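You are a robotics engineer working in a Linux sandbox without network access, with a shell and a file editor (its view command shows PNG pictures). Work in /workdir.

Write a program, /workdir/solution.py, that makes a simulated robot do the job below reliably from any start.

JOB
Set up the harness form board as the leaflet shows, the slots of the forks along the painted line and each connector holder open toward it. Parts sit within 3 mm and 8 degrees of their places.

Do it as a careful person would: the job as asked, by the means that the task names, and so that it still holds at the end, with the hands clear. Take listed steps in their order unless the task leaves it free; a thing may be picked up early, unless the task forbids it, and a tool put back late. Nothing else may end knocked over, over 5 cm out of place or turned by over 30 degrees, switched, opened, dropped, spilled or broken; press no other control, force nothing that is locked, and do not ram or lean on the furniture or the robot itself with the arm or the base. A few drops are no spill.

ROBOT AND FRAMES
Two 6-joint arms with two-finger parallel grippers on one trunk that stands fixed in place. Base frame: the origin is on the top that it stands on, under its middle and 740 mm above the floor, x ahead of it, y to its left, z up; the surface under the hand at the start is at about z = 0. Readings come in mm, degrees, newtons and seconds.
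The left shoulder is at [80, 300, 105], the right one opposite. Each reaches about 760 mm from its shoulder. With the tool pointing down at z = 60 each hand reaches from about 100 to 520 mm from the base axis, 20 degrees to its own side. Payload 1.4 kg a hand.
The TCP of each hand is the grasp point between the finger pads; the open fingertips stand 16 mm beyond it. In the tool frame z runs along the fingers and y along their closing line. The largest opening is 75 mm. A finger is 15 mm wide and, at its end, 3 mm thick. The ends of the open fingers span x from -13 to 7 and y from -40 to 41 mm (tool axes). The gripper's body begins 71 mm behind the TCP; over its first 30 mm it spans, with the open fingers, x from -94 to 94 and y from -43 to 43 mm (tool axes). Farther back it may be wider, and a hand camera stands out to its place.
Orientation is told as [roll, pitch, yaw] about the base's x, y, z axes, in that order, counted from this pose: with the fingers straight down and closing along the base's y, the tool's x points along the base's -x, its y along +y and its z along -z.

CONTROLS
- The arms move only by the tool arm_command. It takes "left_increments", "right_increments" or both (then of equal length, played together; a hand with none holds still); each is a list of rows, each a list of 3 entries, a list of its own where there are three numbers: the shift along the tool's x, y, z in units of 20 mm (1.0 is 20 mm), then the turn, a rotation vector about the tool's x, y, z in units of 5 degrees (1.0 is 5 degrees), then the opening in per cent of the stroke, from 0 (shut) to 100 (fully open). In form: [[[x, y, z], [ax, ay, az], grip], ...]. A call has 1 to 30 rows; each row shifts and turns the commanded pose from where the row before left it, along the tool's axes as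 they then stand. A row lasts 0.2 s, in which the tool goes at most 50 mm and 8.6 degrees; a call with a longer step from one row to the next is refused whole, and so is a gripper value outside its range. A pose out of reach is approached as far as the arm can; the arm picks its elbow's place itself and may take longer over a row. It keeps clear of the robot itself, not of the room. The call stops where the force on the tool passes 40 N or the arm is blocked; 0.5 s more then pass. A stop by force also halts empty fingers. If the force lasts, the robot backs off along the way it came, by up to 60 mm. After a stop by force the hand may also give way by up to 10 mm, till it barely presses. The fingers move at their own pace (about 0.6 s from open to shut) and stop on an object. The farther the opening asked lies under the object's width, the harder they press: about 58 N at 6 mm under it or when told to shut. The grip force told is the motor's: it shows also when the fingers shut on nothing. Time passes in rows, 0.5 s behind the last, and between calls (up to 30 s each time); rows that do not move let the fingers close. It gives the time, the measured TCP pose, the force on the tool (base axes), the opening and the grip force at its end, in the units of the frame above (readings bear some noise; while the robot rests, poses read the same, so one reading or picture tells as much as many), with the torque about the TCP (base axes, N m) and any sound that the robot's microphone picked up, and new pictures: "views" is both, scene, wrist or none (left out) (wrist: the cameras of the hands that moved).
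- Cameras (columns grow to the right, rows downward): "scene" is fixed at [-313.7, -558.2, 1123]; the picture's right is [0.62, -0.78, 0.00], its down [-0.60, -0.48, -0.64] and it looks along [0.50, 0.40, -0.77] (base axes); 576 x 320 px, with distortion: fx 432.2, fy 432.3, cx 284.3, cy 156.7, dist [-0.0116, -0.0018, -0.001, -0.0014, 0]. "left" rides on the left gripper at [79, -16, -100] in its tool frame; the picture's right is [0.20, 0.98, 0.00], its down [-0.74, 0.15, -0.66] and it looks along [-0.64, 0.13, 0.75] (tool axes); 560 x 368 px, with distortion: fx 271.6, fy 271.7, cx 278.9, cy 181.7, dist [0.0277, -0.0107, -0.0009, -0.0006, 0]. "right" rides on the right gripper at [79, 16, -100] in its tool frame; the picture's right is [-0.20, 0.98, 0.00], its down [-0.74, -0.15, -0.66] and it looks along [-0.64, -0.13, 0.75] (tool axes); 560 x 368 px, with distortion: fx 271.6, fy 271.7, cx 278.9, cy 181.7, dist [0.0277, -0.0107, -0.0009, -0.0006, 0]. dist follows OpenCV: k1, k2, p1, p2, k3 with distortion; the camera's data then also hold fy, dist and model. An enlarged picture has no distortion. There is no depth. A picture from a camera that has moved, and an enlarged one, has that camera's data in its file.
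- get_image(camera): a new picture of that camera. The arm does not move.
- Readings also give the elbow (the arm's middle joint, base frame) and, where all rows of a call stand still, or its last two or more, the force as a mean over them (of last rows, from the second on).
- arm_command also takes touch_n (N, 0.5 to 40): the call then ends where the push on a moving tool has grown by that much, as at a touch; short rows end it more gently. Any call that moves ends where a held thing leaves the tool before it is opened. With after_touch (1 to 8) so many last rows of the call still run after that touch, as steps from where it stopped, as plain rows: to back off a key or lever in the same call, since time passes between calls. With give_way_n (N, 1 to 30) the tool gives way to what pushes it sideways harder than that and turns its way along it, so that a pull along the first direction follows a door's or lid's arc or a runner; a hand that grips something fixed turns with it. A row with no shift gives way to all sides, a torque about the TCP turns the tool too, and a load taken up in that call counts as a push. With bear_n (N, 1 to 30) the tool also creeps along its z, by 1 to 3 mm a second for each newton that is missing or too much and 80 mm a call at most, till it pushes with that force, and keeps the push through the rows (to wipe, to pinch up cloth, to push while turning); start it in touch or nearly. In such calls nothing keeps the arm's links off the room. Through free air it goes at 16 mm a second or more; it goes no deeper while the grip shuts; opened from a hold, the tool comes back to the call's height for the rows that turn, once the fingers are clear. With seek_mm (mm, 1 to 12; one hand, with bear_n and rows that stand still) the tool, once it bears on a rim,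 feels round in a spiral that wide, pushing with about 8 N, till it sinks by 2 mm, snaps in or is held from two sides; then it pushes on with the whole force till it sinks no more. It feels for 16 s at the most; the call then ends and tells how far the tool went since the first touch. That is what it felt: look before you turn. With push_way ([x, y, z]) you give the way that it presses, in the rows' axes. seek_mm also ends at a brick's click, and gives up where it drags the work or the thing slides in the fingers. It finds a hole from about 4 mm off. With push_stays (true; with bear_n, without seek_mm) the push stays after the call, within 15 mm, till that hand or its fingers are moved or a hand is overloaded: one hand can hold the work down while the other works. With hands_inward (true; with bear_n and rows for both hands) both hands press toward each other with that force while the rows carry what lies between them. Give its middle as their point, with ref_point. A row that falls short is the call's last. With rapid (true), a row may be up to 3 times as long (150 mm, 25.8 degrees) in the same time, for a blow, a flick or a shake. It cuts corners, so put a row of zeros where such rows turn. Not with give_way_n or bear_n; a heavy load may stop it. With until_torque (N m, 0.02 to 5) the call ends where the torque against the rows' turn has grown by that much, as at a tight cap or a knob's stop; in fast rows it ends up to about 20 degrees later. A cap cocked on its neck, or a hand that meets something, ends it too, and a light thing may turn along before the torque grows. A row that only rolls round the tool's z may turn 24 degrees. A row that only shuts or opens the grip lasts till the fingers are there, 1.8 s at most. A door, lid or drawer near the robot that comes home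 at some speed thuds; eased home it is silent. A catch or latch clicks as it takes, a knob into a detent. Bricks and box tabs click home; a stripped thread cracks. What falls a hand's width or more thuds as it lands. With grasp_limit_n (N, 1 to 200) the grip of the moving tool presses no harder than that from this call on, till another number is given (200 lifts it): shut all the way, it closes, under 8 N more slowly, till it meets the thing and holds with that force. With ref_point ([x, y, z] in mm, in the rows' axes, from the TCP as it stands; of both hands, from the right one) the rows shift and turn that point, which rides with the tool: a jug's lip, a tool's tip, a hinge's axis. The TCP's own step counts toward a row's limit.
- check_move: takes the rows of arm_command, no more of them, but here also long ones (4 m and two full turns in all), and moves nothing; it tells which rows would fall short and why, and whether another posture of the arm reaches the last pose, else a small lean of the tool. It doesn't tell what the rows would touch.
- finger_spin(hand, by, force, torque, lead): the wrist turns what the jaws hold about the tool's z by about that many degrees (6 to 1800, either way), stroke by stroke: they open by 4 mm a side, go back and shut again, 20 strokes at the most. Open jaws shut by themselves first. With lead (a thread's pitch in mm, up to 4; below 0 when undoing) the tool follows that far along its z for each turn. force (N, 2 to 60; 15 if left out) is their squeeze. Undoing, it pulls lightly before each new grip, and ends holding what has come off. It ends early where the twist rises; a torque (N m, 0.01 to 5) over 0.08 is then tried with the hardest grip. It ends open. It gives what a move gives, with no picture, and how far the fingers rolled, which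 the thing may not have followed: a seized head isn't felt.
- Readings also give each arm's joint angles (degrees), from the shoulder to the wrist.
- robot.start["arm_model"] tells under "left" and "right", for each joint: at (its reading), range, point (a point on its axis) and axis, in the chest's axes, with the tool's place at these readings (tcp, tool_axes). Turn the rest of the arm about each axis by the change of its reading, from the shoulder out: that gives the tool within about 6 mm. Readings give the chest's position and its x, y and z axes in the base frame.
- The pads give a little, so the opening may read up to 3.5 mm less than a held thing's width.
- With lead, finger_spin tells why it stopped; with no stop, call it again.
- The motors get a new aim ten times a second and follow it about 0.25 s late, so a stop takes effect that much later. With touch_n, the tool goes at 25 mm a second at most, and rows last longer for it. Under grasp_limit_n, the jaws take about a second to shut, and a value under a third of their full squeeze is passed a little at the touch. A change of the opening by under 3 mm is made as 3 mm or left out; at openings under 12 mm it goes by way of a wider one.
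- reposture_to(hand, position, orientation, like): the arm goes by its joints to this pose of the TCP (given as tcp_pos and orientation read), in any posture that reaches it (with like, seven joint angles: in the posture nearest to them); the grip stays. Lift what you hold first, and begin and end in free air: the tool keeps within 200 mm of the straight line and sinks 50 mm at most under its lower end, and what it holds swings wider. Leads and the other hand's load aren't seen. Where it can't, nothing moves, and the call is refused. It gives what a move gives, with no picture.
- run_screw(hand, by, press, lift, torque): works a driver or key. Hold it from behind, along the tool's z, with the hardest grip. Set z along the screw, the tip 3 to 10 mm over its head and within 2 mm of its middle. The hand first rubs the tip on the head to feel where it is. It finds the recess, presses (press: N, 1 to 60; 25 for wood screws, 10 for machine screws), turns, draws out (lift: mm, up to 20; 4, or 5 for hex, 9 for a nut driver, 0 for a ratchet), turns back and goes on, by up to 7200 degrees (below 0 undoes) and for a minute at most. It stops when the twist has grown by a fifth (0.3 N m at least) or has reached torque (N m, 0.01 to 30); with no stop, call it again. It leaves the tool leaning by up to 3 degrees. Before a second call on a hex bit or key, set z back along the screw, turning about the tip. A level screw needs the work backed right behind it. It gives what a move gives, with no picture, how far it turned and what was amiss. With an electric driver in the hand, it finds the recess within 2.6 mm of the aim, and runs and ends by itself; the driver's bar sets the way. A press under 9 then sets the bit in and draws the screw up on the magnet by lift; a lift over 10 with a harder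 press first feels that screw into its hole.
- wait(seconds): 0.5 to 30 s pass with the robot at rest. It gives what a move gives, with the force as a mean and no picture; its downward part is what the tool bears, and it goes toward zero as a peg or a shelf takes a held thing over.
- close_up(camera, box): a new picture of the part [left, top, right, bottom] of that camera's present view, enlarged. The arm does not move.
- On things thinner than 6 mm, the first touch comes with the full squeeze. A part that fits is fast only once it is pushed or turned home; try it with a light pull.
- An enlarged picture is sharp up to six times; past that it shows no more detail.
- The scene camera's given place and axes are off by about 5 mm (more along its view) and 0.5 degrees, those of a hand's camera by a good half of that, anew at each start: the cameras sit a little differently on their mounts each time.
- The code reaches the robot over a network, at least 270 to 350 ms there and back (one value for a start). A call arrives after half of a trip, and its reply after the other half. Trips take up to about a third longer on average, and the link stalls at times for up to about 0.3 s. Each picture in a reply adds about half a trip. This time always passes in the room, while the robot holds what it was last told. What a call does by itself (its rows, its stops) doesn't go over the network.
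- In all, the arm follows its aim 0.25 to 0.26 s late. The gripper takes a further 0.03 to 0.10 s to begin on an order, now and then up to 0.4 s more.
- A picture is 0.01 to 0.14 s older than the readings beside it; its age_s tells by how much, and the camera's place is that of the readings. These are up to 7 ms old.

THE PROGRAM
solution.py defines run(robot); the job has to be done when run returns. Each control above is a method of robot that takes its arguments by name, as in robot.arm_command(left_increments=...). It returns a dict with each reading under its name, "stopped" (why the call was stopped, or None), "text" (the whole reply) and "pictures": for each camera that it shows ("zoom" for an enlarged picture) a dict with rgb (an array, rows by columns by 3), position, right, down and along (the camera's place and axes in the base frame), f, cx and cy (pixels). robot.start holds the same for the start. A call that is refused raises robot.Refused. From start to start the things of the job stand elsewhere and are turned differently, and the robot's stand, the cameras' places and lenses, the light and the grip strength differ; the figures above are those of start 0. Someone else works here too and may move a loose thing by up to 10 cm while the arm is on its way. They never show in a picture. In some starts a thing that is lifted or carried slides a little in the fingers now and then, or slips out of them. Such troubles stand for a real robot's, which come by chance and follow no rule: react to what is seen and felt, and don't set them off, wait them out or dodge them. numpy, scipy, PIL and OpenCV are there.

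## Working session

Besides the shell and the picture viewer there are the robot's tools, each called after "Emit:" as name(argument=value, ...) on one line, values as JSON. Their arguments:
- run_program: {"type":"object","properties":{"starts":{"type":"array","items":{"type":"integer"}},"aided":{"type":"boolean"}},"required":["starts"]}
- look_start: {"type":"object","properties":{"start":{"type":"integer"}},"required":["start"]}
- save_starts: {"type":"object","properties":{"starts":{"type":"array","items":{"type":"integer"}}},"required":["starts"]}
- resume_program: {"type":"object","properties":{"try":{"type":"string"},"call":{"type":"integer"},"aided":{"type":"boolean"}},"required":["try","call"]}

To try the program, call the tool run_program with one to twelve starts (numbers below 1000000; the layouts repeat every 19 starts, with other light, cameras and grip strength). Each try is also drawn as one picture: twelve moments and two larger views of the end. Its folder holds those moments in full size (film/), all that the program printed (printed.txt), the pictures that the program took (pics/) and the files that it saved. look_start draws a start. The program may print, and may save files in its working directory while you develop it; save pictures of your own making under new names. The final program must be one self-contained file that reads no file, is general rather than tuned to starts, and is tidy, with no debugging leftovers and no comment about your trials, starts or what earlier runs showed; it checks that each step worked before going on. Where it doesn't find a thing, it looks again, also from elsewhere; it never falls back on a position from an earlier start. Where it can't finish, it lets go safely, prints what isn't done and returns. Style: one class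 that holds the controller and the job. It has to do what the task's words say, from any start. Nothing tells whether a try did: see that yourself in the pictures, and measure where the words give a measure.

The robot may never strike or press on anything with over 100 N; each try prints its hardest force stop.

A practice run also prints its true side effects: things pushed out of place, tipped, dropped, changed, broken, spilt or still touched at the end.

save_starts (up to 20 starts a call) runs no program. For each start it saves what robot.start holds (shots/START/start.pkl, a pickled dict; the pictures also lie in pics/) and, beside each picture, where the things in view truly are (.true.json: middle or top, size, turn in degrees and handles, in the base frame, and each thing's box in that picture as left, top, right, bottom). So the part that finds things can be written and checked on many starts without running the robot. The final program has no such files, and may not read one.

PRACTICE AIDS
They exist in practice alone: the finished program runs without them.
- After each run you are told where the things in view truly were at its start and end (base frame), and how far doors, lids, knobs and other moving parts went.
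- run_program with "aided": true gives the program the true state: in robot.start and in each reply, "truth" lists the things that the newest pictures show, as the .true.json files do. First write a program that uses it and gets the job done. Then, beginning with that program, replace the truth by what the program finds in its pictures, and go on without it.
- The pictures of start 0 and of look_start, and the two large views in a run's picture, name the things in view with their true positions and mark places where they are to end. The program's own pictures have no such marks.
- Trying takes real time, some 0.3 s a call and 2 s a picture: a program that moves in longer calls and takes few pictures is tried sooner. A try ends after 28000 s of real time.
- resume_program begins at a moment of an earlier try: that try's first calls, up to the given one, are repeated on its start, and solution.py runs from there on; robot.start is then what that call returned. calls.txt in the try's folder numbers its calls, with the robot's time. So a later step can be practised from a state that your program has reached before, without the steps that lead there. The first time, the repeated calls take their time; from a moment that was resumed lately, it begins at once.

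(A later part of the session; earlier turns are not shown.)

```bash
cd /workdir && cat src/60_work.py src/80_run.py && cat x2.py && cat devwrap.py build.py ed.py
```

```text
    # ----------------------------------------------------------------------------------------------- planning

    def room_for(self, part, places):
        """How far the places are from other parts and from what stands around."""
        boxes = self.part_boxes(part) + self.surroundings() + self.robot_boxes(self.arms[0])
        return np.min([box_distance(places, b) for b in boxes], 0)

    def spare_seats(self, part):
        """The part's poses in the holes that are free, where it can wait to be gripped anew."""
        holes = list(product(range(3), range(5)))
        room = self.room_for(part, np.array([hole_place(hole) + 10 * Z for hole in holes]))
        return [seat(hole, turn) for hole, free in zip(holes, room) if free > 30 for turn in (0, 90, 180, 270)]

    def beds(self, part):
        """Poses in which the part can be laid on a free patch of the board or the table."""
        level = levelled(part.shape, part.T)[0]
        lying = [level] if abs(level[2, 2]) < 0.5 else [spin(X, 90), spin(Y, 90)]
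        on_board = [(x, y, BOARD_TOP) for x in (-55, 0, 55) for y in (-120, -40, 40, 120)]
        places = np.array(on_board + list(product(range(-220, 221, 40), range(-440, 441, 40), [0])), float)
        room = self.room_for(part, places + 10 * Z)
        for b in self.supports()[1:]:
            room = np.where(places[:, 2] > 0, room, np.minimum(room, 10 + box_distance(places, b)))
        reach = np.min([abs(norm((places - self.foot(arm)[:3, 3])[:, :2], axis=1) - 330) for arm in self.arms], 0)
        chosen = []
        for i in np.argsort(0.3 * reach - np.minimum(room, 90) - places[:, 2]):
            if room[i] > 48 and len(chosen) < 8 and all(norm(places[i] - place) > 75 for place in chosen):
                chosen.append(places[i])
        beds = []
        for T in lying:
            T = pose(-apply(T, part.shape.middle)) @ T
            T = pose(-gap_under(part.shape, T, [self.table]) * Z) @ T
            beds += [pose(place, turn * Z) @ T for place in chosen for turn in range(0, 360, 30)]
        return beds

    def plan(self, part, goal, avoid):
        """The next leg of the best way to get a part to its goal: which arm, which grip, and where to put it.

        The part may wait in a free hole or be laid down on the way. Tool poses near those in avoid are left out.
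        """
        tools, widths, grip_costs = grips(part)
        holder = next((arm for arm in self.arms if arm.held is part), None)
        if holder:
            tools, widths = np.r_[tools, [inv(part.in_hand)]], np.r_[widths, part.width]
            grip_costs = np.r_[grip_costs, 10]
        finals = list(goal @ part.shape.turns)
        spots, costs, checked = [], np.zeros((0, 2, len(tools))), set()
        best = None
        for level, more in enumerate(([part.T] + finals, self.spare_seats(part), self.beds(part))):
            if not more:
                continue
            spots += more
            costs = np.r_[costs, np.stack([self.reach_costs(arm, np.array(more)[:, None] @ tools, avoid)
                                           for arm in self.arms], 1)]
            if holder and not level:
                costs[0] = np.inf
                costs[0, int(holder is self.arms[1]), -1] = 0
                checked.add(0)
            while True:
                total, legs = cheapest_legs(costs + (grip_costs + LEG_COST) / 2, len(finals))
                unchecked = {spot for leg in legs for spot in (0, leg[2])} - checked
                if not unchecked:
                    break
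                for spot, (number, arm) in product(unchecked, enumerate(self.arms)):
                    usable = np.flatnonzero(np.isfinite(costs[spot, number]))
                    if len(usable):
                        costs[spot, number, usable] += self.room_costs(arm, part, spots[spot] @ tools[usable], widths[usable])
                checked |= unchecked
            if legs:
                number, grip, spot = legs[0]
                best = Record(arm=self.arms[number], grip=tools[grip], width=widths[grip], spot=spots[spot], cost=total,
                              legs=[(self.arms[n].name, tools[g], spots[s]) for n, g, s in legs])
                if total < (level + 2) * (LEG_COST + 12):
                    break
        return best

    def reach_costs(self, arm, tools, avoid):
        """Costs for having the tool at these poses and just above them, as far as the joints go."""
        costs = np.full(tools.shape[:-2], np.inf)
        usable = (tools[..., 2, 2] < -0.45) & (abs(tools[..., 2, 1]) < 0.8)
        for who, T in avoid:
            if who is arm:
                usable &= (norm(tools[..., :3, 3] - T[:3, 3], axis=-1) > 25) | (norm(tools[..., :3, :3] - T[:3, :3], axis=(-2, -1)) > 0.3)
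        T = inv(self.foot(arm)) @ tools[usable]
        if len(T):
            low, high = [joint_angles(arm.side, pose(lift * Z) @ T) for lift in (0, LIFT)]
            margin = np.minimum(self.margin(low, low - arm.errors[0]), self.margin(high, high - arm.errors[0]))
            lean = angle_between(T[:, :3, 2], -Z)
            way = norm((low - arm.errors[0] - arm.q) * (1, 1, 1, 1, 1, 0.5), axis=1)
            cost = 15 / np.maximum(margin, 1) + (lean / 15) ** 2 + 15 * abs(T[:, 2, 1]) + 0.05 * np.minimum(way, 80)
            costs[usable] = np.where(margin > 2, cost, np.inf)
        return costs

    def room_costs(self, arm, part, tools, widths):
        """Costs for having the tool at these poses, as far as the room around it goes."""
        q = self.joints(arm, tools)[0]
        tight, wide = [self.clearance(arm, q, widths + gap, part)[0] for gap in (GAPS[-1], GAPS[0])]
        return np.where(tight > 1, 10 / np.maximum(tight, 1) + 6 / np.maximum(wide, 1), np.inf)

    # ----------------------------------------------------------------------------------------------- handling

    def opening_at(self, arm, part, T, width):
        """The widest of the usual openings for which there is room with the tool at T."""
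        openings = width + np.array(GAPS)
        room = self.clearance(arm, np.tile(self.joints(arm, T)[0], (len(GAPS), 1)), openings, part)[0]
        return openings[np.argmax(room >= min(room.max(), 3.5) - 0.3)]

    def place_of(self, arm):
        """The tool's pose, as corrected by the last picture."""
        return inv(arm.drift) @ self.tool(arm)

    def glide(self, arm, T, step=10, **options):
        """Moves the tool straight to T."""
        now = self.place_of(arm)
        move = twist(inv(now) @ T)
        count = int(max(norm(move[:3]) / step, norm(move[3:]) / 3)) + 1
        path = self.joints(arm, arm.drift @ now @ untwist(np.outer(np.arange(1, count + 1) / count, move)))[0]
        return self.send(arm, self.rows(arm, path), **options)

    def settle(self, arm, T):
        """Moves the tool straight to T and makes up for what the soft joints leave over."""
        for _ in range(4):
            if not self.glide(arm, T):
                return False
            miss = twist(inv(T) @ self.place_of(arm))
            if norm(miss[:3]) < 0.8 and norm(miss[3:]) < 0.8:
                break
        return norm(miss[:3]) < 2.5

    def set_fingers(self, arm, opening):
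        arm.grip = opening
        self.send(arm, self.rows(arm, [arm.q] * 2))

    def way_out(self, T):
        """The way from a grip that is nearest to straight up and runs along the pads."""
        return unit(Z - T[2, 1] * T[:3, 1])

    def hover(self, arm, T, height):
        """Takes the tool to a place above T from which it can go down to it."""
        out = self.way_out(T)
        above = self.raised(arm, T, height * out)
        return above is not None and self.travel(arm, above, self.joints(arm, np.array([pose(LIFT * out) @ T, T]))[0])

    def over(self, arm, T):
        """Whether the tool is about above T."""
        now = self.place_of(arm)
        offset = now[:3, 3] - T[:3, 3]
        return norm(np.cross(offset, self.way_out(T))) < 20 and norm(twist(inv(T) @ now)[3:]) < 22

    def pick(self, part, goal, avoid):
        """Looks at the part from just above, grips it and lifts it; gives the arm that holds it, or None."""
        seen = None
        for _ in range(12):
            leg = self.plan(part, goal, avoid)
            if leg is None:
                raise Hindered("no way to grip it")
            arm, T = leg.arm, part.T @ leg.grip
            arm.grip = self.opening_at(arm, part, T, leg.width)
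            if seen is arm and self.over(arm, T):
                break
            seen = None
            if not self.hover(arm, T, 55):
                avoid.append((arm, T))
            elif self.examine(arm, self.look(arm, part), part, self.middle(part)):
                self.place_furniture()
                seen = arm
            else:
                self.lose(part)
                return None
        else:
            return None
        out = self.way_out(T)
        if self.glide(arm, pose(LIFT * out) @ T) and self.settle(arm, pose(6 * out) @ T) and self.glide(arm, T, 3):
            self.set_fingers(arm, 0)
            if abs(arm.opening + 1 - leg.width) < 4:
                arm.held, part.in_hand, part.width = part, inv(leg.grip), leg.width
            else:
                self.set_fingers(arm, self.opening_at(arm, part, T, leg.width))
        self.glide(arm, pose(LIFT * Z if arm.held else LIFT * out) @ T, 6)
        return arm if arm.held else None

    def look_in_hand(self, arm):
        """Measures how the held part sits in the fingers; tells whether it could be made out."""
        part = arm.held
        view = self.look(arm, part)
        near = self.close_up(arm, view, self.middle(part), part)
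        tool = self.place_of(arm)
        fit = held_pose(near, part.colour, tool, part.in_hand)
        if fit.doubt < FAIR_FIT:
            part.in_hand, part.T = inv(tool) @ fit.T, fit.T
        return fit.doubt < FAIR_FIT

    def bring(self, arm, goal, avoid):
        """Carries the held part to just above the place where it is best put next; gives its pose there."""
        part, seen = arm.held, False
        for _ in range(12):
            leg = self.plan(part, goal, avoid)
            if leg is None:
                raise Hindered("no place to put it")
            T = leg.spot @ inv(part.in_hand)
            if seen and self.over(arm, T):
                return leg.spot
            seen = self.hover(arm, T, LIFT + 8)
            if seen:
                self.look_in_hand(arm)
            else:
                avoid.append((arm, T))
        raise Hindered("no way to its place")
def run(robot):
    FormBoardJob(robot).run()
def main(job):
    job.learn_arms(); job.survey(); dump('state',state(job))
    for p in job.parts: log('PART',describe(p.colour,p.T))
    for colour,hole,turn in [STEPS[i] for i in (0,3,6)]:
        goal=seat(hole,turn); part=min([p for p in job.parts if p.colour==colour and not p.done],key=lambda p:norm(job.middle(p)-goal[:3,3]))
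        avoid=[]; arm=job.pick(part,goal,avoid)
        if not arm: continue
        spot=job.bring(arm,goal,avoid); T=spot@inv(part.in_hand)
        job.settle(arm,pose(18*Z)@T)
        for k in range(12):
            R=job.place_of(arm)[:3,:3]; job.send(arm,[[(R.T@(-2.5*Z)/20).tolist(),[0,0,0],0]])
            log('DOWN',18-2.5*(k+1),(job.place_of(arm)[:3,3]-T[:3,3]).round(1),twist(job.place_of(arm)@inv(T))[3:].round(1),arm.force)
            if arm.force[2]>28: break
        job.look_in_hand(arm)
        job.set_fingers(arm,part.width+14); arm.held=None; part.T=spot; part.done=True
        job.glide(arm,pose(LIFT*Z)@T); job.follow(arm,[job.raised(arm,T,55*Z)])
        job.examine(arm,job.look(arm,part),part,job.middle(part))
# ---- DEV WRAPPER (not in the final file)
import pickle as _pk, time as _tm, traceback as _tb, os as _os, gzip as _gz
np.set_printoptions(suppress=True, linewidth=220, precision=2)
class Spy:
    def __init__(s, robot):
        s._r=robot; s.start=robot.start; s.Refused=robot.Refused; s.truth={}; s.n=0; s.t=robot.start.get('time',0); s.pics=0; s.last=robot.start; s.real=0; s.hard=[]; s.all=[]
        s.keep(robot.start)
    def keep(s,r):
        if r.get('truth') is not None:
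            s.now=r['truth']
            for t in r['truth']:
                s.all=[u for u in s.all if not(u['name']==t['name'] and norm(np.subtract(u['centre'],t['centre']))<15)]+[t]
    def __getattr__(s,name):
        def f(**k):
            t0=_tm.time(); r=getattr(s._r,name)(**k); s.real+=_tm.time()-t0; s.n+=1; s.t=r.get('time',s.t); s.pics+=len(r.get('pictures',{})); s.keep(r)
            if 'left_tcp_pos' in r: s.last=r
            if name=='check_move':
                if 'short' in r['text'] or s.n<25: log('CHECK',r['text'][:400].replace('\n',' | '))
            elif name not in('close_up','get_image'):
                ex=[l for l in r['text'].split('\n') if not l.startswith(('time','left_','right_','chest','head pan','stops so far','hardest press','left joints allow','right joints allow'))]
                if ex or r['stopped']: log('REPLY',ex)
                s.hard=[l for l in r['text'].split('\n') if l.startswith(('hardest','stops so'))]
            return r
        return f
def log(*a): print(f'[{SPY.n} {SPY.t:.0f}s]',*a,flush=True)
NAMES={'blue':'routing fork','yellow':'corner post','red':'red connector holder','green':'green connector holder','black':'black connector holder'}
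def true_base():
    best=None
    for t in SPY.all:
        if t['name']=='peg block':
            s=np.sign(apply(pose((*JOB.base[:2],0),JOB.base[2]*Z),t['centre'])[1])
            b=twist(pose((20,295*s,11))@inv(pose(t['centre'],(t['yaw']+90)*Z)))[[0,1,5]]; e=norm((b-JOB.base)*(1,1,3))
            if best is None or e<best[0]: best=e,b
    bl=[t for t in SPY.all if t['name']=='peg block'][:2]
    if len(bl)==2 and bl[0]['yaw']==bl[1]['yaw'] and abs(norm(np.subtract(bl[0]['centre'],bl[1]['centre']))-590)<2:
        d=np.subtract(bl[0]['centre'],bl[1]['centre']); d*=np.sign(d[1])
        return twist(pose((20,0,11))@inv(pose(np.mean([t['centre'] for t in bl],0),np.degrees(np.arctan2(-d[0],d[1]))*Z)))[[0,1,5]]
    return best[1] if best and best[0]<25 else JOB.base
def truth_of(colour,place):
    b=true_base(); B=pose((*b[:2],0),b[2]*Z)
    c=[dict(t,w=apply(B,t['centre']),wyaw=t['yaw']+b[2]) for t in SPY.all[::-1] if t['name']==NAMES.get(colour,colour)]
    return min(c,key=lambda t:norm(t['w']-place)) if c else None
def describe(colour,T):
    sh=SHAPES[KINDS[colour]]; m=apply(T,sh.middle); t=truth_of(colour,m); tilt=angle_between(T[:3,2],Z); yaw=np.degrees(np.arctan2(T[1,0],T[0,0]))
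    s=f'{colour} at {m.round(1)} tilt {tilt:.1f} yaw {yaw:.1f}'+(f' up {T[2,:3].round(2)}' if tilt>10 else '')
    if t is not None:
        p=360/len(sh.turns); s+=f" | err {(m-t['w']).round(1)} dtilt {tilt-t['tilt']:.1f}"+(f" dyaw {(yaw-t['wyaw']+p/2)%p-p/2:.1f}" if t['tilt']<10 else '')
    return s
def slim(v):
    return dict(rgb=cv2.imencode('.png',v.rgb.clip(0,255).astype(np.uint8))[1],T=v.T,f=v.f,centre=v.centre,size=v.size,q=v.q,**{k:getattr(v,k) for k in('depth','clutter','gripper','ground') if hasattr(v,k)})
def dump(name,o):
    with _gz.open(f'{name}_{SPY.n:04d}.pkz','wb',compresslevel=1) as f: _pk.dump(o,f)
_identify=identify
def identify(view,colour,place,supports,earlier=None):
    t0=_tm.time(); fits=_identify(view,colour,place,supports,earlier); f=fits[0] if isinstance(fits,list) else fits
    log('ID',describe(colour,f.T),f'doubt {f.doubt:.2f}',np.array(getattr(f,'terms',0)),f'dist {norm(place-view.T[:3,3]):.0f} {_tm.time()-t0:.1f}s')
    dump('id',dict(view=slim(view),colour=colour,place=place,supports=supports,T=f.T,doubt=f.doubt,truth=truth_of(colour,place),earlier=earlier and dict(T=earlier.T,view=earlier.view and slim(earlier.view))))
    return fits
_held=held_pose
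def held_pose(view,colour,tool,in_hand,*a):
    t0=_tm.time(); f=_held(view,colour,tool,in_hand,*a)
    log('HELD',colour,'change',twist(inv(tool@in_hand)@f.T).round(1),f'doubt {f.doubt:.2f}',np.array(getattr(f,'terms',0)),f'{_tm.time()-t0:.1f}s',describe(colour,f.T))
    dump('held',dict(view=slim(view),colour=colour,tool=tool,in_hand=in_hand,T=f.T,doubt=f.doubt,truth=truth_of(colour,f.T[:3,3])))
    return f
def spy_on(name,before=None,after=None):
    if not hasattr(FormBoardJob,name): return
    f=getattr(FormBoardJob,name)
    def g(self,*a,**k):
        m=before(self,*a,**k) if before else None
        r=f(self,*a,**k)
        if after: after(self,r,m,*a,**k)
        return r
    setattr(FormBoardJob,name,g)
spy_on('sight_board',lambda s,arm,v:(len(arm.sightings),s.tool(arm,v.q)),lambda s,r,m,arm,v:len(arm.sightings)>m[0] and log('SIGHT',arm.name,len(arm.sightings),'q',v.q.round(),'before',twist(arm.sightings[-1].inverse@m[1]).round(1),'after',twist(arm.sightings[-1].inverse@s.tool(arm,v.q)).round(1)))
def _furn(s,r,m):
    o=[]
    for b in s.blocks:
        t=truth_of('peg block',b.T[:3,3]); o.append((twist(b.T)[[0,1,5]].round(),t and np.r_[t['w'][:2],(t['wyaw']+180)%180-90].round()))
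    t=truth_of('form board leaflet',X); e=s.leaflet.T@inv(spin(Y,28)@pose((40,0,150)))@pose(96.5*X)
    log('FURN',*[x for p in o for x in p],'leaflet',twist(e)[[0,1,5]].round(),t and np.r_[t['w'][:2],t['wyaw']+90].round())
spy_on('place_furniture',None,_furn)
spy_on('lose',lambda s,p:log('LOSE',p.colour,s.middle(p).round()))
spy_on('register',lambda s,arm,v,c,p,w,e:log('BLOB',arm.name,c,p.round(),w))
spy_on('look_at',lambda s,p,l,*a:log('INSPECT',p.round(),len(l)))
spy_on('take_in',None,lambda s,r,m,arm,v,*a:dump('raw',slim(v)))
spy_on('find_way',None,lambda s,r,m,arm,g:r is None and log('NOWAY',arm.name,arm.q.round(),g.round(),s.clearance(arm,np.array([arm.q,g]))))
def gname(G): return f"lean {np.degrees(np.arctan2(G[2,0],-G[2,2])):.0f} close {np.degrees(np.arctan2(-G[0,1],G[1,1])):.0f} tip {apply(G,16*Z).round()}"
spy_on('plan',lambda s,*a:_tm.time(),lambda s,r,m,p,*a:log('PLAN',p.colour,f'{_tm.time()-m:.1f}s',r and f'{r.cost:.0f}',r and [f"{n} {gname(G)} -> {S[:3,3].round()} {'up' if S[2,2]>.9 else 'bed'}" for n,G,S in getattr(r,'legs',[(r.arm.name,r.grip,r.spot)])]))
spy_on('glide',None,lambda s,r,m,arm,T,*a,**k:log('glide',r,'miss',(s.place_of(arm)[:3,3]-T[:3,3]).round(1),twist(s.place_of(arm)@inv(T))[3:].round(1),'F',arm.force,'op',arm.opening,k or ''))
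spy_on('set_fingers',None,lambda s,r,m,arm,o,*a,**k:log('FINGERS',o,'->',arm.opening,SPY.last[arm.name+'_gripper_force'],'F',arm.force))
def state(s):
    d={k:v for k,v in vars(s).items() if k not in('robot','ground')}
    d['arms']=[Record(**dict(vars(a),held=None)) for a in s.arms]
    d['parts']=[Record(**dict(vars(p),view=None,seen=None)) for p in s.parts]
    return d
def main(job): job.run()
def run(robot):
    global SPY,JOB
    SPY=Spy(robot); t0=_tm.time()
    try:
        JOB=FormBoardJob(SPY); main(JOB)
    except Exception: print(_tb.format_exc())
    dump('state',state(JOB))
    print('\n'*3000); print(f'calls {SPY.n} pics {SPY.pics} sim {SPY.t:.0f}s real {_tm.time()-t0:.0f}s (robot {SPY.real:.0f}s)',*SPY.hard,*globals().get('NOTE',[]))
import glob,sys
body='\n\n'.join(open(f).read() for f in sorted(glob.glob('/workdir/src/[1-8]*.py'))).replace('\n\n\n    #','\n\n    #')
open('/workdir/core.py','w').write(body)
if len(sys.argv)>1 and sys.argv[1]=='final': open('/workdir/solution.py','w').write(body)
elif len(sys.argv)>1: open('/workdir/solution.py','w').write(body+'\n\n'+open('/workdir/devwrap.py').read()+('\n\n'+open(sys.argv[1]).read() if sys.argv[1]!='dev' else ''))
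import re
def sub(f,a,b):
    f='/workdir/'+f; s=open(f).read(); assert s.count(a)==1,(s.count(a),a); open(f,'w').write(s.replace(a,b))
def func(f,name,new):
    """replace a def (method or function) by new text"""
    f='/workdir/'+f; L=open(f).read().split('\n')
    i=[k for k,l in enumerate(L) if re.match(rf'(    )?def {name}\(',l)]; assert len(i)==1,(name,i); i=i[0]
    ind=len(L[i])-len(L[i].lstrip()); j=i+1
    while j<len(L) and (not L[j].strip() or len(L[j])-len(L[j].lstrip())>ind): j+=1
    while not L[j-1].strip(): j-=1
    if L[i-1].strip().startswith('@'): i-=1
    L[i:j+(0 if new else 1+(ind==0))]=new.strip('\n').split('\n') if new else []; open(f,'w').write('\n'.join(L))
H,G,V,P,J,K='src/10_head.py','src/20_geom.py','src/30_vision.py','src/40_parts.py','src/50_job.py','src/60_work.py'
```

```bash
cd /workdir && sed -n 266,325p src/50_job.py; cat dl.py ids.py lay.py; ls; ls runs
```

```text
            place, score = self.find_rectangle("white", BOARD_HALF, 30, np.zeros(3), (150, 520), range(-30, 31, 3))
            if score > 0.15:
                self.base = twist(inv(place) @ pose((*self.base[:2], 0), self.base[2] * Z))[[0, 1, 5]]
                for chart in self.maps.values():
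                    chart[:] = 0
                for arm, view in sorted(views, key=lambda pair: abs(self.tool(pair[0], pair[1].q)[1, 3])):
                    view.T = self.camera(arm, view.q)
                    self.sight_board(arm, view)
                if any(arm.sightings for arm in self.arms):
                    return views
        raise Hindered("the board was not found")

    def learn_arms(self):
        """Looks at the board from varied postures till the errors of both arms are known."""
        views = self.find_board()
        rim = BOARD_EDGES[0][::8]
        for arm in sorted(self.arms, key=lambda a: -len(a.sightings)):
            def worth(q, cameras):
                known = np.array([s.q for s in arm.sightings] + [arm.q])
                novelty = norm((q[:, None] - known) * (1, 1, 1, 1, 1, 0.5), axis=2).min(1)
                return 150 * self.in_sight(cameras, rim).mean(1) + np.minimum(novelty, 70)

            for _ in range(9):
                if len(arm.sightings) >= 6:
                    break
                if self.go_looking(arm, rim, (230, 380), worth, 55 if len(arm.sightings) < 2 else 30):
                    views.append((arm, self.picture(arm)))
                    self.sight_board(arm, views[-1][1])
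                    if len(arm.sightings) > 3:
                        self.take_in(arm, views[-1][1])
        for arm, view in views:
            view.T = self.camera(arm, view.q)
            self.chart(view)
        self.place_furniture()

    # ------------------------------------------------------------------------------------------------ looking

    def picture(self, arm):
        reply = self.note(self.robot.get_image(camera=arm.name))
        view = self.view_of(arm, reply["pictures"][arm.name], self.camera(arm, arm.q))
        view.rgb *= 130 / np.median(view.rgb[..., 0][view.gripper == 0])
        view.tints = tints(view.rgb)
        return view

    @staticmethod
    def view_of(arm, picture, T):
        view = make_view(picture, T)
        gripper = gripper_pieces(arm.opening) + [cuboid((-94, 7), (-43, 43), (-88, -65), 0)]
        view.q, view.gripper = arm.q, silhouette(view, gripper, inv(arm.mount), 1)
        return view

    def mark_known(self, arm, view, but=None):
        """Notes for each pixel how far off the first known thing is, and whether colours there may mislead."""
        ways = rays(view, np.stack(np.meshgrid(*[np.arange(1.5, n, 4) for n in view.size]), -1))
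        eye = view.T[:3, 3]
        plain = ray_range(eye, ways, self.supports())
        busy = ray_range(eye, ways, self.surroundings() + self.robot_boxes(arm, whole=True), 2)

        def whole(image):
            return cv2.resize(image.astype(np.float32), view.size, interpolation=cv2.INTER_NEAREST)
from core import *
import pickle,gzip,glob,lib,time,sys
np.set_printoptions(suppress=True,linewidth=220,precision=2)
def load(f): return pickle.load(gzip.open(f))
def fat(d):
    v=Record(**d); v.rgb=cv2.imdecode(d['rgb'],1).astype(np.float32); v.tints=tints(v.rgb); return v
def draw(v,colour=None,T=None,g=.7,col=(255,255,255),im=None):
    im=(255*(v.rgb/255)**g).astype(np.uint8) if im is None else im
    if T is not None:
        p,n=outline(v,SHAPES[KINDS[colour]].pieces,inv(v.T)@T,.7)
        for u,ok in zip(pixels(v,p),visible(v,p)): cv2.circle(im,tuple((u*16).astype(int)),16,col if ok else (255,0,255),-1,shift=4)
    return im
def text(im,s,y=24): cv2.putText(im,s,(4,y),0,.8,(0,0,0),4); cv2.putText(im,s,(4,y),0,.8,(255,255,255),2); return im
def edge(im,m,col): cv2.drawContours(im,cv2.findContours(m.astype(np.uint8),cv2.RETR_LIST,cv2.CHAIN_APPROX_NONE)[0],-1,col); return im
def job_of(f):
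    j=FormBoardJob.__new__(FormBoardJob); vars(j).update(load(f) if isinstance(f,str) else f)
    j.ground=np.stack(np.meshgrid(np.arange(-350,400,2.0),np.arange(-700,700,2.0),[0]),-1)[:,:,0]; return j
from dl import *
def show(fs,n=6,f=.46,redo=False):
    ims=[]
    for x in fs:
        d=load(x);v=fat(d['view'])
        if redo: r=identify(v,d['colour'],d['place'],d['supports'])[0];d['T'],d['doubt']=r.T,r.doubt
        ims.append(text(draw(v,d['colour'],d['T']),f"{x.split('start')[1].replace('/id_',':')[:-4]} {d['doubt']:.2f}"))
    lib.sheet(ims,n,f=f)
if __name__=='__main__':
    fs=[f for f in sorted(glob.glob(f'runs/{sys.argv[1]}/id_*')) if load(f)['doubt']>float(sys.argv[2])]
    print(len(fs)); show(fs[:30])
from lib import *
import glob,json
np.set_printoptions(suppress=True,linewidth=200)
def layout(n):
    T=[]
    for s in range(n,60,19):
        for f in glob.glob(f'shots/{s}/pics/*.true.json'):
            for t in json.load(open(f))['things']:
                if s==n and not any(t['name']==u['name'] and np.linalg.norm(np.subtract(t['centre'],u['centre']))<15 for u in T): T.append(t)
    return T
if __name__=='__main__':
  for n in list(range(21))+[23,29,38,48]:
    T=layout(n); bl=[t for t in T if t['name']=='peg block']; P=[t for t in T if any(k in t['name'] for k in('fork','post','connector'))]
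    b=np.mean([t["centre"] for t in bl] or [[0,0,0]],0)
    print(n,len(P),len(bl),b[:2].round(),' | '.join(f"{t['name'].split()[0][:5]} {t['centre']} y{t['yaw']:.0f} t{t['tilt']}".replace('.0','') for t in P if t['tilt']>3))
__pycache__
an1.py
an2.py
an3.py
an4.py
an5.py
build.py
core.py
devwrap.py
dl.py
dv.py
e1.py
e2.py
ed.py
ids.py
lay.py
lib.py
pics
runs
shots
solution.py
src
start0
t1.py
t2.py
t3.py
t4.py
tmp
x1.py
x2.py
002_start1
003_start17
004_start0
006_start0
007_start23
008_start13
008_start9
009_start13
010_start12
010_start14
010_start17
010_start3
011_start17
012_start17
014_start0
```

```bash
cd /workdir && grep -v '^$' runs/014_start0/printed.txt | sed -n '/PART/,$p' | cut -c1-230
```

```text
[82 126s] PART yellow at [-33.  209.7  32.4] tilt 0.0 yaw 130.1 | err [ 0.  -0.1  1.4] dtilt 0.0 dyaw 2.8
[82 126s] PART black at [ 141.  -400.4   21. ] tilt 0.0 yaw -100.2 | err [ 2.5  0.9 -1. ] dtilt 0.0 dyaw -0.6
[82 126s] PART yellow at [ 239.1 -298.1   27.7] tilt 0.0 yaw -116.0 | err [ 0.9  1.8 -3.3] dtilt 0.0 dyaw -2.3
[82 126s] PART blue at [  50.1 -387.7   31.8] tilt 0.0 yaw -17.4 | err [0.9 0.7 0.8] dtilt 0.0 dyaw 0.3
[82 126s] PART green at [-210.3  -19.8   21.7] tilt 0.0 yaw -17.6 | err [ 0.3 -1.3 -0.3] dtilt 0.0 dyaw -0.0
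[82 126s] PART red at [130.6 195.4  21.8] tilt 0.0 yaw -70.5 | err [ 3.1  1.8 -0.2] dtilt 0.0 dyaw 0.2
[82 126s] PART yellow at [159.  340.6  29.9] tilt 0.0 yaw -37.2 | err [ 3.   3.3 -1.1] dtilt 0.0 dyaw -1.6
[82 126s] PART blue at [ -6.5 414.3  31.8] tilt 0.0 yaw -37.1 | err [1.3 0.8 0.8] dtilt 0.0 dyaw -0.5
[82 126s] PART blue at [248.5 279.8  32.1] tilt 0.0 yaw -57.5 | err [ 2.1 -0.6  1.1] dtilt 0.0 dyaw -0.8
[82 126s] PART blue at [-133.7 -200.9   29.1] tilt 0.0 yaw -0.9 | err [ 1.5  2.8 -1.9] dtilt 0.0 dyaw -0.2
[82 126s] PLAN black 0.2s 36 ['right lean -0 close -0 tip [ 0.  0. 22.] -> [ -70. -156.    7.] up']
[85 135s] BLOB right green [-358. -573.   23.] False
[86 135s] ID black at [ 139.4 -401.8   20.4] tilt 0.7 yaw -100.1 | err [ 0.8 -0.5 -1.6] dtilt 0.7 dyaw -0.5 doubt 0.37 [0.03 0.98 0.52] dist 191 0.3s
[86 135s] FURN [  20. -294.    0.] [  20. -295.    0.] [ 22. 296.   0.] [ 20. 295.   0.] leaflet [284.  10.   0.] [281.   9.   0.]
[86 135s] PLAN black 0.2s 35 ['right lean -0 close -0 tip [ 0.  0. 22.] -> [ -70. -156.    7.] up']
[87 139s] glide True miss [-1.3 -0.3  2.2] [ 0.2 -0.1 -0.3] F [-0.6  0.7  2.4] op 50.6 
[88 140s] glide True miss [ 0.8 -0.1 -0.1] [-0.2  0.  -0.1] F [ 0.5 -0.9  1.7] op 50.6 
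[89 141s] glide True miss [-0.3 -0.7 -0.9] [-0.2  0.1 -0.2] F [1.6 0.5 0.9] op 50.6 
[90 142s] glide True miss [-0.4 -0.4 -0.6] [-0.   0.1  0.1] F [ 0.9 -0.3  0. ] op 50.6 
[91 143s] glide True miss [ 0.1  0.1 -0.4] [-0.  -0.   0.1] F [-3.   0.1 -1.7] op 50.6 
[92 144s] glide True miss [0.2 0.2 3.1] [-0.  -0.   0.1] F [0.3 1.2 1.6] op 50.6 
[93 146s] FINGERS 0 -> 29.1 57.7 F [ 0.2  0.  -0.8]
[94 147s] glide True miss [ 0.9 -0.3 -2.5] [ 0.2 -0.  -0.1] F [-0.2 -0.3 -2.7] op 29.1 
[94 147s] PLAN black 0.1s 42 ['right lean -0 close 0 tip [ 0.  0. 22.] -> [ -70. -156.    7.] up']
[98 156s] SIGHT right 9 q [ 53.   7. 108.  63.  92. -38.] before [ 0.4 -0.1  1.1 -0.1  0.3 -0. ] after [ 0.  -0.1  0.1  0.   0.1 -0. ]
[98 156s] BLOB right blue [-215.   12.   23.] True
[99 156s] ID blue at [-232.3   14.7    8.4] tilt 88.1 yaw -84.9 up [ 1.   -0.01  0.03] | err [-97.1 218.4 -22.6] dtilt 88.1 dyaw -84.2 doubt 4.40 [1. 1. 1.] dist 317 1.2s
[100 156s] HELD black change [ 1.  -0.  -1.5  0.2 -1.5  0. ] doubt 0.46 [0.08 0.92 0.12] 0.3s black at [ -70.  -153.    60.4] tilt 1.8 yaw 89.7 | err [0.4 1.2 0.4] dtilt -1.2 dyaw 0.3
[100 156s] PLAN black 0.1s 38 ['right lean 1 close -0 tip [-0.  0. 24.] -> [ -70. -156.    7.] up']
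[101 161s] glide True miss [-1.4 -0.9 -0.8] [0.4 0.2 0.1] F [ 0.5 -0.3  1.7] op 29.1 
[102 162s] glide True miss [ 0.7  0.2 -1.5] [-0.   0.1  0.1] F [-1.2 -2.9 -2.4] op 29.1 
[103 163s] glide True miss [ 0.1 -0.1 -0.4] [-0.1  0.1  0.1] F [ 1.4  1.  -1.4] op 29.1 
[104 164s] DOWN 15.5 [ 0.4 -0.7 16.4] [-0.1  0.1 -0. ] [1.  1.5 0.9]
[105 165s] DOWN 13.0 [ 0.1 -1.2 14.5] [-0.1  0.1 -0. ] [0.4 0.7 2.7]
[106 166s] DOWN 10.5 [ 0.7 -1.3 11.6] [-0.1  0.1 -0.1] [-0.2 -0.1  1.3]
[107 167s] DOWN 8.0 [ 0.8 -0.6  9.4] [-0.  0. -0.] [-0.7 -0.6  1.9]
[108 168s] DOWN 5.5 [ 1.2 -0.5  6.9] [-0.1  0.1 -0.1] [-1.1  0.5  1.3]
[109 169s] DOWN 3.0 [ 1.1 -0.1  4.6] [-0.2  0.1 -0.1] [-1.9 -0.1  1.3]
[110 170s] DOWN 0.5 [1.2 0.1 2.5] [-0.2  0.2 -0.1] [ 0.  -0.7  1.1]
[111 171s] DOWN -2.0 [ 0.7 -0.1 -0.3] [-0.1  0.1 -0. ] [0.7 0.8 1.6]
[112 172s] DOWN -4.5 [ 1.6 -0.3 -1.1] [-0.1  0.1 -0.2] [0.1 2.4 8.5]
[113 174s] DOWN -7.0 [ 1.5 -0.4 -1.5] [-0.2  0.  -0.2] [ 0.6  6.5 17.2]
[114 174s] DOWN -9.5 [ 1.2 -0.5 -1.8] [-0.3  0.  -0.2] [-1.4  3.3 20.8]
[115 176s] DOWN -12.0 [ 0.2 -2.1 -3.1] [-0.5  0.1 -0.1] [ 0.7  6.1 23.7]
[116 176s] SIGHT right 10 q [ 53.  10. 113.  57.  93. -38.] before [ 2.5  0.3  2.3 -0.1  0.6  0.1] after [ 1.3 -0.2  1.1  0.   0.4  0.1]
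[117 176s] HELD black change [ 1.  -0.  -0.7  0.1 -1.4  0.3] doubt 0.43 [0.07 0.92 0.19] 0.0s black at [ -69.3 -155.3   26.6] tilt 1.3 yaw 90.3 | err [ 1.   0.9 -0.4] dtilt 0.3 dyaw -0.1
[118 178s] FINGERS 44.0 -> 44.2 0.1 F [0.3 1.3 9.4]
[119 180s] glide True miss [ 2.2  0.8 -4.6] [ 0.3 -0.3 -0.2] F [ 0.   0.  -2.5] op 44.2 
[121 181s] SIGHT right 11 q [ 53.   7. 102.  70.  93. -38.] before [-0.3  0.7 -1.4  0.1  0.1 -0.3] after [-0.3  0.6 -1.   0.1  0.1 -0.2]
[121 181s] BLOB right blue [-214.    9.   23.] True
[122 181s] ID blue at [-220.2  -11.3   30.7] tilt 128.0 yaw -113.7 up [-0.08  0.78 -0.62] | err [-85.  192.4  -0.3] dtilt 128.0 dyaw 67.0 doubt 5.21 [1.   0.29 1.  ] dist 327 1.2s
[123 181s] ID black at [ -69.3 -155.5   26.5] tilt 0.9 yaw 90.2 | err [ 1.1  0.7 -0.5] dtilt 0.9 dyaw -0.2 doubt 0.39 [0.05 0.98 0.1 ] dist 191 0.3s
[123 181s] PLAN yellow 0.4s 35 ['right lean -15 close 120 tip [-1.  2. 47.] -> [ 70. -78.   7.] up']
[127 190s] ID yellow at [ 238.5 -297.1   32.3] tilt 1.1 yaw -115.9 | err [0.3 2.9 1.3] dtilt 1.1 dyaw -2.3 doubt 0.23 [0.   0.99 0.53] dist 196 0.4s
[127 190s] FURN [  20. -294.    0.] [  20. -295.    0.] [ 22. 296.   0.] [ 20. 295.   0.] leaflet [286.  10.   0.] [281.   9.   0.]
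[127 190s] PLAN yellow 0.2s 34 ['right lean -15 close 120 tip [-1.  2. 47.] -> [ 70. -78.   7.] up']
[128 193s] glide True miss [-1.8 -0.8 -3.4] [-0.1  0.7 -0.2] F [-3.7 -1.4 -1.7] op 41.3 
[129 195s] glide True miss [ 0.6  0.4 -1.2] [-0.1  0.4 -0.2] F [10.   0.5  2.4] op 41.3 
[130 196s] glide True miss [-0.2  0.3  0.9] [ 0.1 -0.1 -0.1] F [9.7 0.2 1.9] op 41.3 
[131 197s] glide True miss [ 1.8 -0.4  1.8] [ 0.  -0.4  0.1] F [-9.7 -0.6 -2.4] op 41.3 
[132 198s] glide True miss [-0.9 -0.2 -1.8] [-0.   0.2  0.2] F [7.9 0.5 1.2] op 41.3 
[133 199s] glide True miss [-0.7  0.2 -0.5] [-0.   0.1  0.2] F [7.2 0.7 1.4] op 41.3 
[134 200s] FINGERS 0 -> 19.5 57.4 F [9.5 1.  1.4]
[135 202s] glide True miss [-0.   0.2 -0.2] [-0.  -0.2 -0.2] F [12.7  0.6  2.1] op 19.5 
[135 202s] PLAN yellow 0.2s 40 ['right lean -15 close 120 tip [-1.  2. 47.] -> [ 70. -78.   7.] up']
[138 207s] SIGHT right 12 q [40. 29. 74. 61. 95.  9.] before [ 0.3 -0.3 -1.6  0.1 -0.4  0.2] after [ 0.2 -0.1 -0.2  0.1 -0.2  0.1]
[139 207s] HELD yellow change [-0.6  2.3  2.3  1.9  0.3  2.7] doubt 0.26 [0.01 0.9  0.35] 0.1s yellow at [ 69.1 -77.1  67.2] tilt 1.3 yaw -87.1 | err [1.2 0.8 1.2] dtilt 0.3 dyaw 0.5
[139 207s] PLAN yellow 0.2s 37 ['right lean -13 close 117 tip [-1.  2. 45.] -> [ 70. -78.   7.] up']
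[140 209s] glide True miss [ 1.3 -0.3  1. ] [-0.  -0.3  0.4] F [-4.8 -3.8 -2. ] op 19.5 
[141 210s] glide True miss [1.2 0.5 0.1] [ 0.2 -0.1 -0.3] F [-2.6 -0.3 -0.2] op 19.5 
[142 212s] glide True miss [-0.5  0.1 -1.4] [-0.2  0.2 -0.2] F [-4.3 -3.4 -2.5] op 19.5 
[143 212s] glide True miss [0.8 0.2 0.3] [ 0.  -0.1 -0.3] F [-3.2 -2.  -1.5] op 19.5 
[144 214s] DOWN 15.5 [ 0.6  0.2 17.6] [-0.   0.  -0.3] [0.8 0.4 2.3]
[145 214s] DOWN 13.0 [-0.6 -0.2 14.2] [-0.2  0.1 -0.2] [-2.7 -2.8 -0.2]
[146 216s] DOWN 10.5 [-0.2 -0.  11.3] [ 0.1  0.1 -0.2] [5.8 5.3 1.6]
[147 216s] DOWN 8.0 [0.3 0.6 9.3] [ 0.1 -0.  -0.2] [1.9 1.4 2.1]
[148 218s] DOWN 5.5 [0.4 0.7 7.7] [ 0.2  0.  -0.2] [2.9 1.5 1.8]
[149 219s] DOWN 3.0 [0.4 0.5 5.1] [ 0.2  0.  -0.2] [1.2 0.3 0.8]
[150 220s] DOWN 0.5 [0.3 0.5 3. ] [ 0.2  0.  -0.2] [1.1 0.7 1.3]
[151 221s] DOWN -2.0 [0.5 0.2 1.3] [ 0.3 -0.1 -0.2] [0.2 0.5 0.5]
[152 222s] DOWN -4.5 [ 0.7 -0.1 -1.3] [ 0.3 -0.1 -0.2] [0.5 0.2 1.3]
[153 223s] DOWN -7.0 [ 0.8 -0.1 -2.2] [ 0.3 -0.1 -0.3] [3.7 4.3 7.7]
[154 224s] DOWN -9.5 [ 0.8 -0.6 -2.7] [ 0.5 -0.2 -0.3] [ 2.6  3.7 13. ]
[155 225s] DOWN -12.0 [ 0.8 -0.6 -3.1] [ 0.4 -0.1 -0.3] [-1.2  1.7 12.4]
[156 225s] SIGHT right 13 q [39. 30. 79. 55. 94. 11.] before [ 0.6 -0.4  1.8 -0.   0.2  0.1] after [ 0.3 -0.3  1.  -0.   0.1  0.1]
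[157 225s] HELD yellow change [-0.3  0.5 -0.4  0.   0.  20.6] doubt 0.31 [0.02 0.95 0.44] 0.1s yellow at [ 71.4 -78.   36.1] tilt 0.7 yaw -69.7 | err [1.5 0.9 0.1] dtilt -0.3 dyaw 21.9
[158 228s] FINGERS 34.8 -> 34.2 0.0 F [-4.8 -3.7 -0.7]
[159 229s] glide True miss [ 2.   1.8 -0.4] [ 0.2 -0.2  0.1] F [-1.  -1.  -0.5] op 34.2 
[161 230s] SIGHT right 14 q [40. 31. 65. 69. 94. 11.] before [ 0.9  1.9 -0.3  0.  -0.2 -0.1] after [ 0.8  1.6 -0.2  0.  -0.2 -0.1]
[162 230s] ID yellow at [ 70.9 -77.7  35.5] tilt 1.1 yaw -142.8 | err [ 1.   0.1 -0.5] dtilt 1.1 dyaw 38.9 doubt 0.44 [0.   0.99 0.76] dist 194 0.3s
[162 230s] PLAN blue 0.2s 37 ['right lean -15 close -0 tip [ 3.  0. 31.] -> [ 0. 78.  7.] up']
[165 235s] SIGHT right 15 q [ 54. -21. 126.  65. 104.  52.] before [-0.7  1.   0.2 -0.3 -0.3  0.1] after [-0.3  0.7  0.1 -0.3 -0.2 -0.1]
[166 235s] ID blue at [-132.2 -204.6   29.5] tilt 0.6 yaw -3.0 | err [ 3.  -0.9 -1.5] dtilt 0.6 dyaw -2.4 doubt 0.48 [0.02 0.85 0.66] dist 183 1.2s
[166 235s] FURN [  20. -294.    0.] [  20. -295.    0.] [ 22. 296.   0.] [ 20. 295.   0.] leaflet [286.   4.   0.] [281.   9.   0.]
[166 235s] PLAN blue 0.2s 36 ['right lean -15 close -0 tip [ 3.  0. 31.] -> [ 0. 78.  7.] up']
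[167 240s] glide True miss [ 0.8 -0.5  2. ] [ 0.2 -0.1 -0.1] F [0.4 1.6 2.2] op 46.4 
[168 241s] glide True miss [ 0.3 -0.5 -0.1] [ 0.2 -0.1  0. ] F [-0.5 -0.5  1.9] op 46.4 
[169 242s] glide True miss [ 0.6 -0.2  0.4] [-0.3 -0.1 -0.3] F [ 0.5 -0.4  1.8] op 46.4 
[170 244s] FINGERS 0 -> 25.0 58.6 F [2.  2.5 1.2]
[171 246s] glide True miss [ 2.   1.8 -1. ] [-0.1 -0.2 -0.2] F [-0.2 -0.3 -3.7] op 25.0 
[171 246s] PLAN blue 0.1s 42 ['right lean -15 close 0 tip [ 3.  0. 31.] -> [ 0. 78.  7.] up']
[174 251s] SIGHT right 16 q [ 59.  53.  35.  76.  84. -31.] before [-0.8  1.9  0.1 -0.1  0.  -0.2] after [-0.8  1.   0.3 -0.   0.  -0.2]
[175 251s] HELD blue change [-1.4  0.1  2.9  0.7  0.3 -0.3] doubt 0.51 [0.03 0.8  0.42] 0.2s blue at [ 0.2 75.8 70.8] tilt 0.7 yaw 89.7 | err [-0.   1.3  0.8] dtilt -0.3 dyaw -0.7
[175 251s] PLAN blue 0.1s 39 ['right lean -15 close 0 tip [ 4.  0. 28.] -> [ 0. 78.  7.] up']
[176 254s] glide True miss [-0.1 -1.7 -2.7] [-0.4  0.6 -0.2] F [6.2 9.7 1.8] op 25.0 
[177 256s] glide True miss [ 0.3  1.1 -0.7] [ 0.  -0.2  0.3] F [-5.2 -9.7 -3. ] op 25.0 
[178 256s] glide True miss [ 0.  -0.  -1.4] [-0.1 -0.  -0.1] F [4.1 7.1 1. ] op 25.0 
[179 258s] glide True miss [-0.2 -0.5 -0. ] [ 0.  -0.  -0.1] F [-3.1 -3.7 -3.8] op 25.0 
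[180 259s] DOWN 15.5 [-0.5 -0.8 16.4] [-0.1  0.1 -0. ] [1.5 1.9 0.2]
[181 260s] DOWN 13.0 [-0.3 -0.6 13.3] [-0.1  0.1 -0. ] [5.6 8.8 1.8]
[182 261s] DOWN 10.5 [ 0.3  0.1 11.8] [ 0.1 -0.  -0.1] [4.6 8.4 2.8]
[183 262s] DOWN 8.0 [ 1.   0.5 11.1] [ 0.3 -0.2 -0.1] [1.2 3.3 0.6]
[184 263s] DOWN 5.5 [0.9 0.3 9.6] [ 0.2 -0.1 -0.1] [1.4 2.6 1.5]
[185 264s] DOWN 3.0 [1.3 0.5 5.3] [ 0.1 -0.1 -0.1] [ 5.7 11.3  2.2]
[186 265s] DOWN 0.5 [1.7 0.6 4.4] [ 0.2 -0.1 -0.2] [4.  7.2 1.2]
[187 266s] DOWN -2.0 [1.2 0.5 2.8] [ 0.1 -0.1 -0.1] [1.6 1.4 1.8]
[188 267s] DOWN -4.5 [ 1.3  0.1 -0.9] [ 0.2 -0.1 -0.2] [5.8 8.4 4.5]
[189 268s] DOWN -7.0 [ 2.1  0.  -1.2] [ 0.2 -0.1 -0.2] [5.5 8.4 8.2]
[190 269s] DOWN -9.5 [ 1.4  0.2 -1.9] [ 0.3 -0.2 -0.2] [ 3.4  6.6 10.1]
[191 270s] DOWN -12.0 [ 1.   0.4 -2.3] [ 0.4 -0.2 -0.2] [ 3.6  5.5 11.7]
[192 270s] SIGHT right 17 q [ 60.  50.  49.  65.  85. -31.] before [ 0.1  0.1  1.3 -0.1  0.2 -0. ] after [-0.   0.2  0.8 -0.1  0.2 -0. ]
[193 270s] HELD blue change [-0.3  0.2  0.5  0.4 -0.5 -0.1] doubt 0.65 [0.04 0.72 0.58] 0.2s blue at [ 0.2 78.3 36.9] tilt 1.0 yaw 89.8 | err [-0.   0.8  0.9] dtilt 0.0 dyaw -0.5
[194 273s] FINGERS 40.0 -> 40.0 0.0 F [-4.5 -7.  -2.3]
[195 275s] glide True miss [ 1.6 -0.4 -1.1] [ 0.4 -0.3 -0. ] F [-6.8 -9.6 -3.3] op 40.0 
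[197 276s] SIGHT right 18 q [ 60.  57.  23.  83.  85. -31.] before [-0.6  1.  -0.3  0.1  0.  -0.2] after [-0.6  0.9 -0.1  0.1  0.1 -0.2]
[198 276s] ID blue at [ 0.5 79.5 35.2] tilt 0.5 yaw 88.4 | err [ 0.3  1.9 -0.8] dtilt 0.5 dyaw -1.9 doubt 0.40 [0.   0.95 0.59] dist 178 0.3s
calls 198 pics 58 sim 276s real 195s (robot 166s)
```

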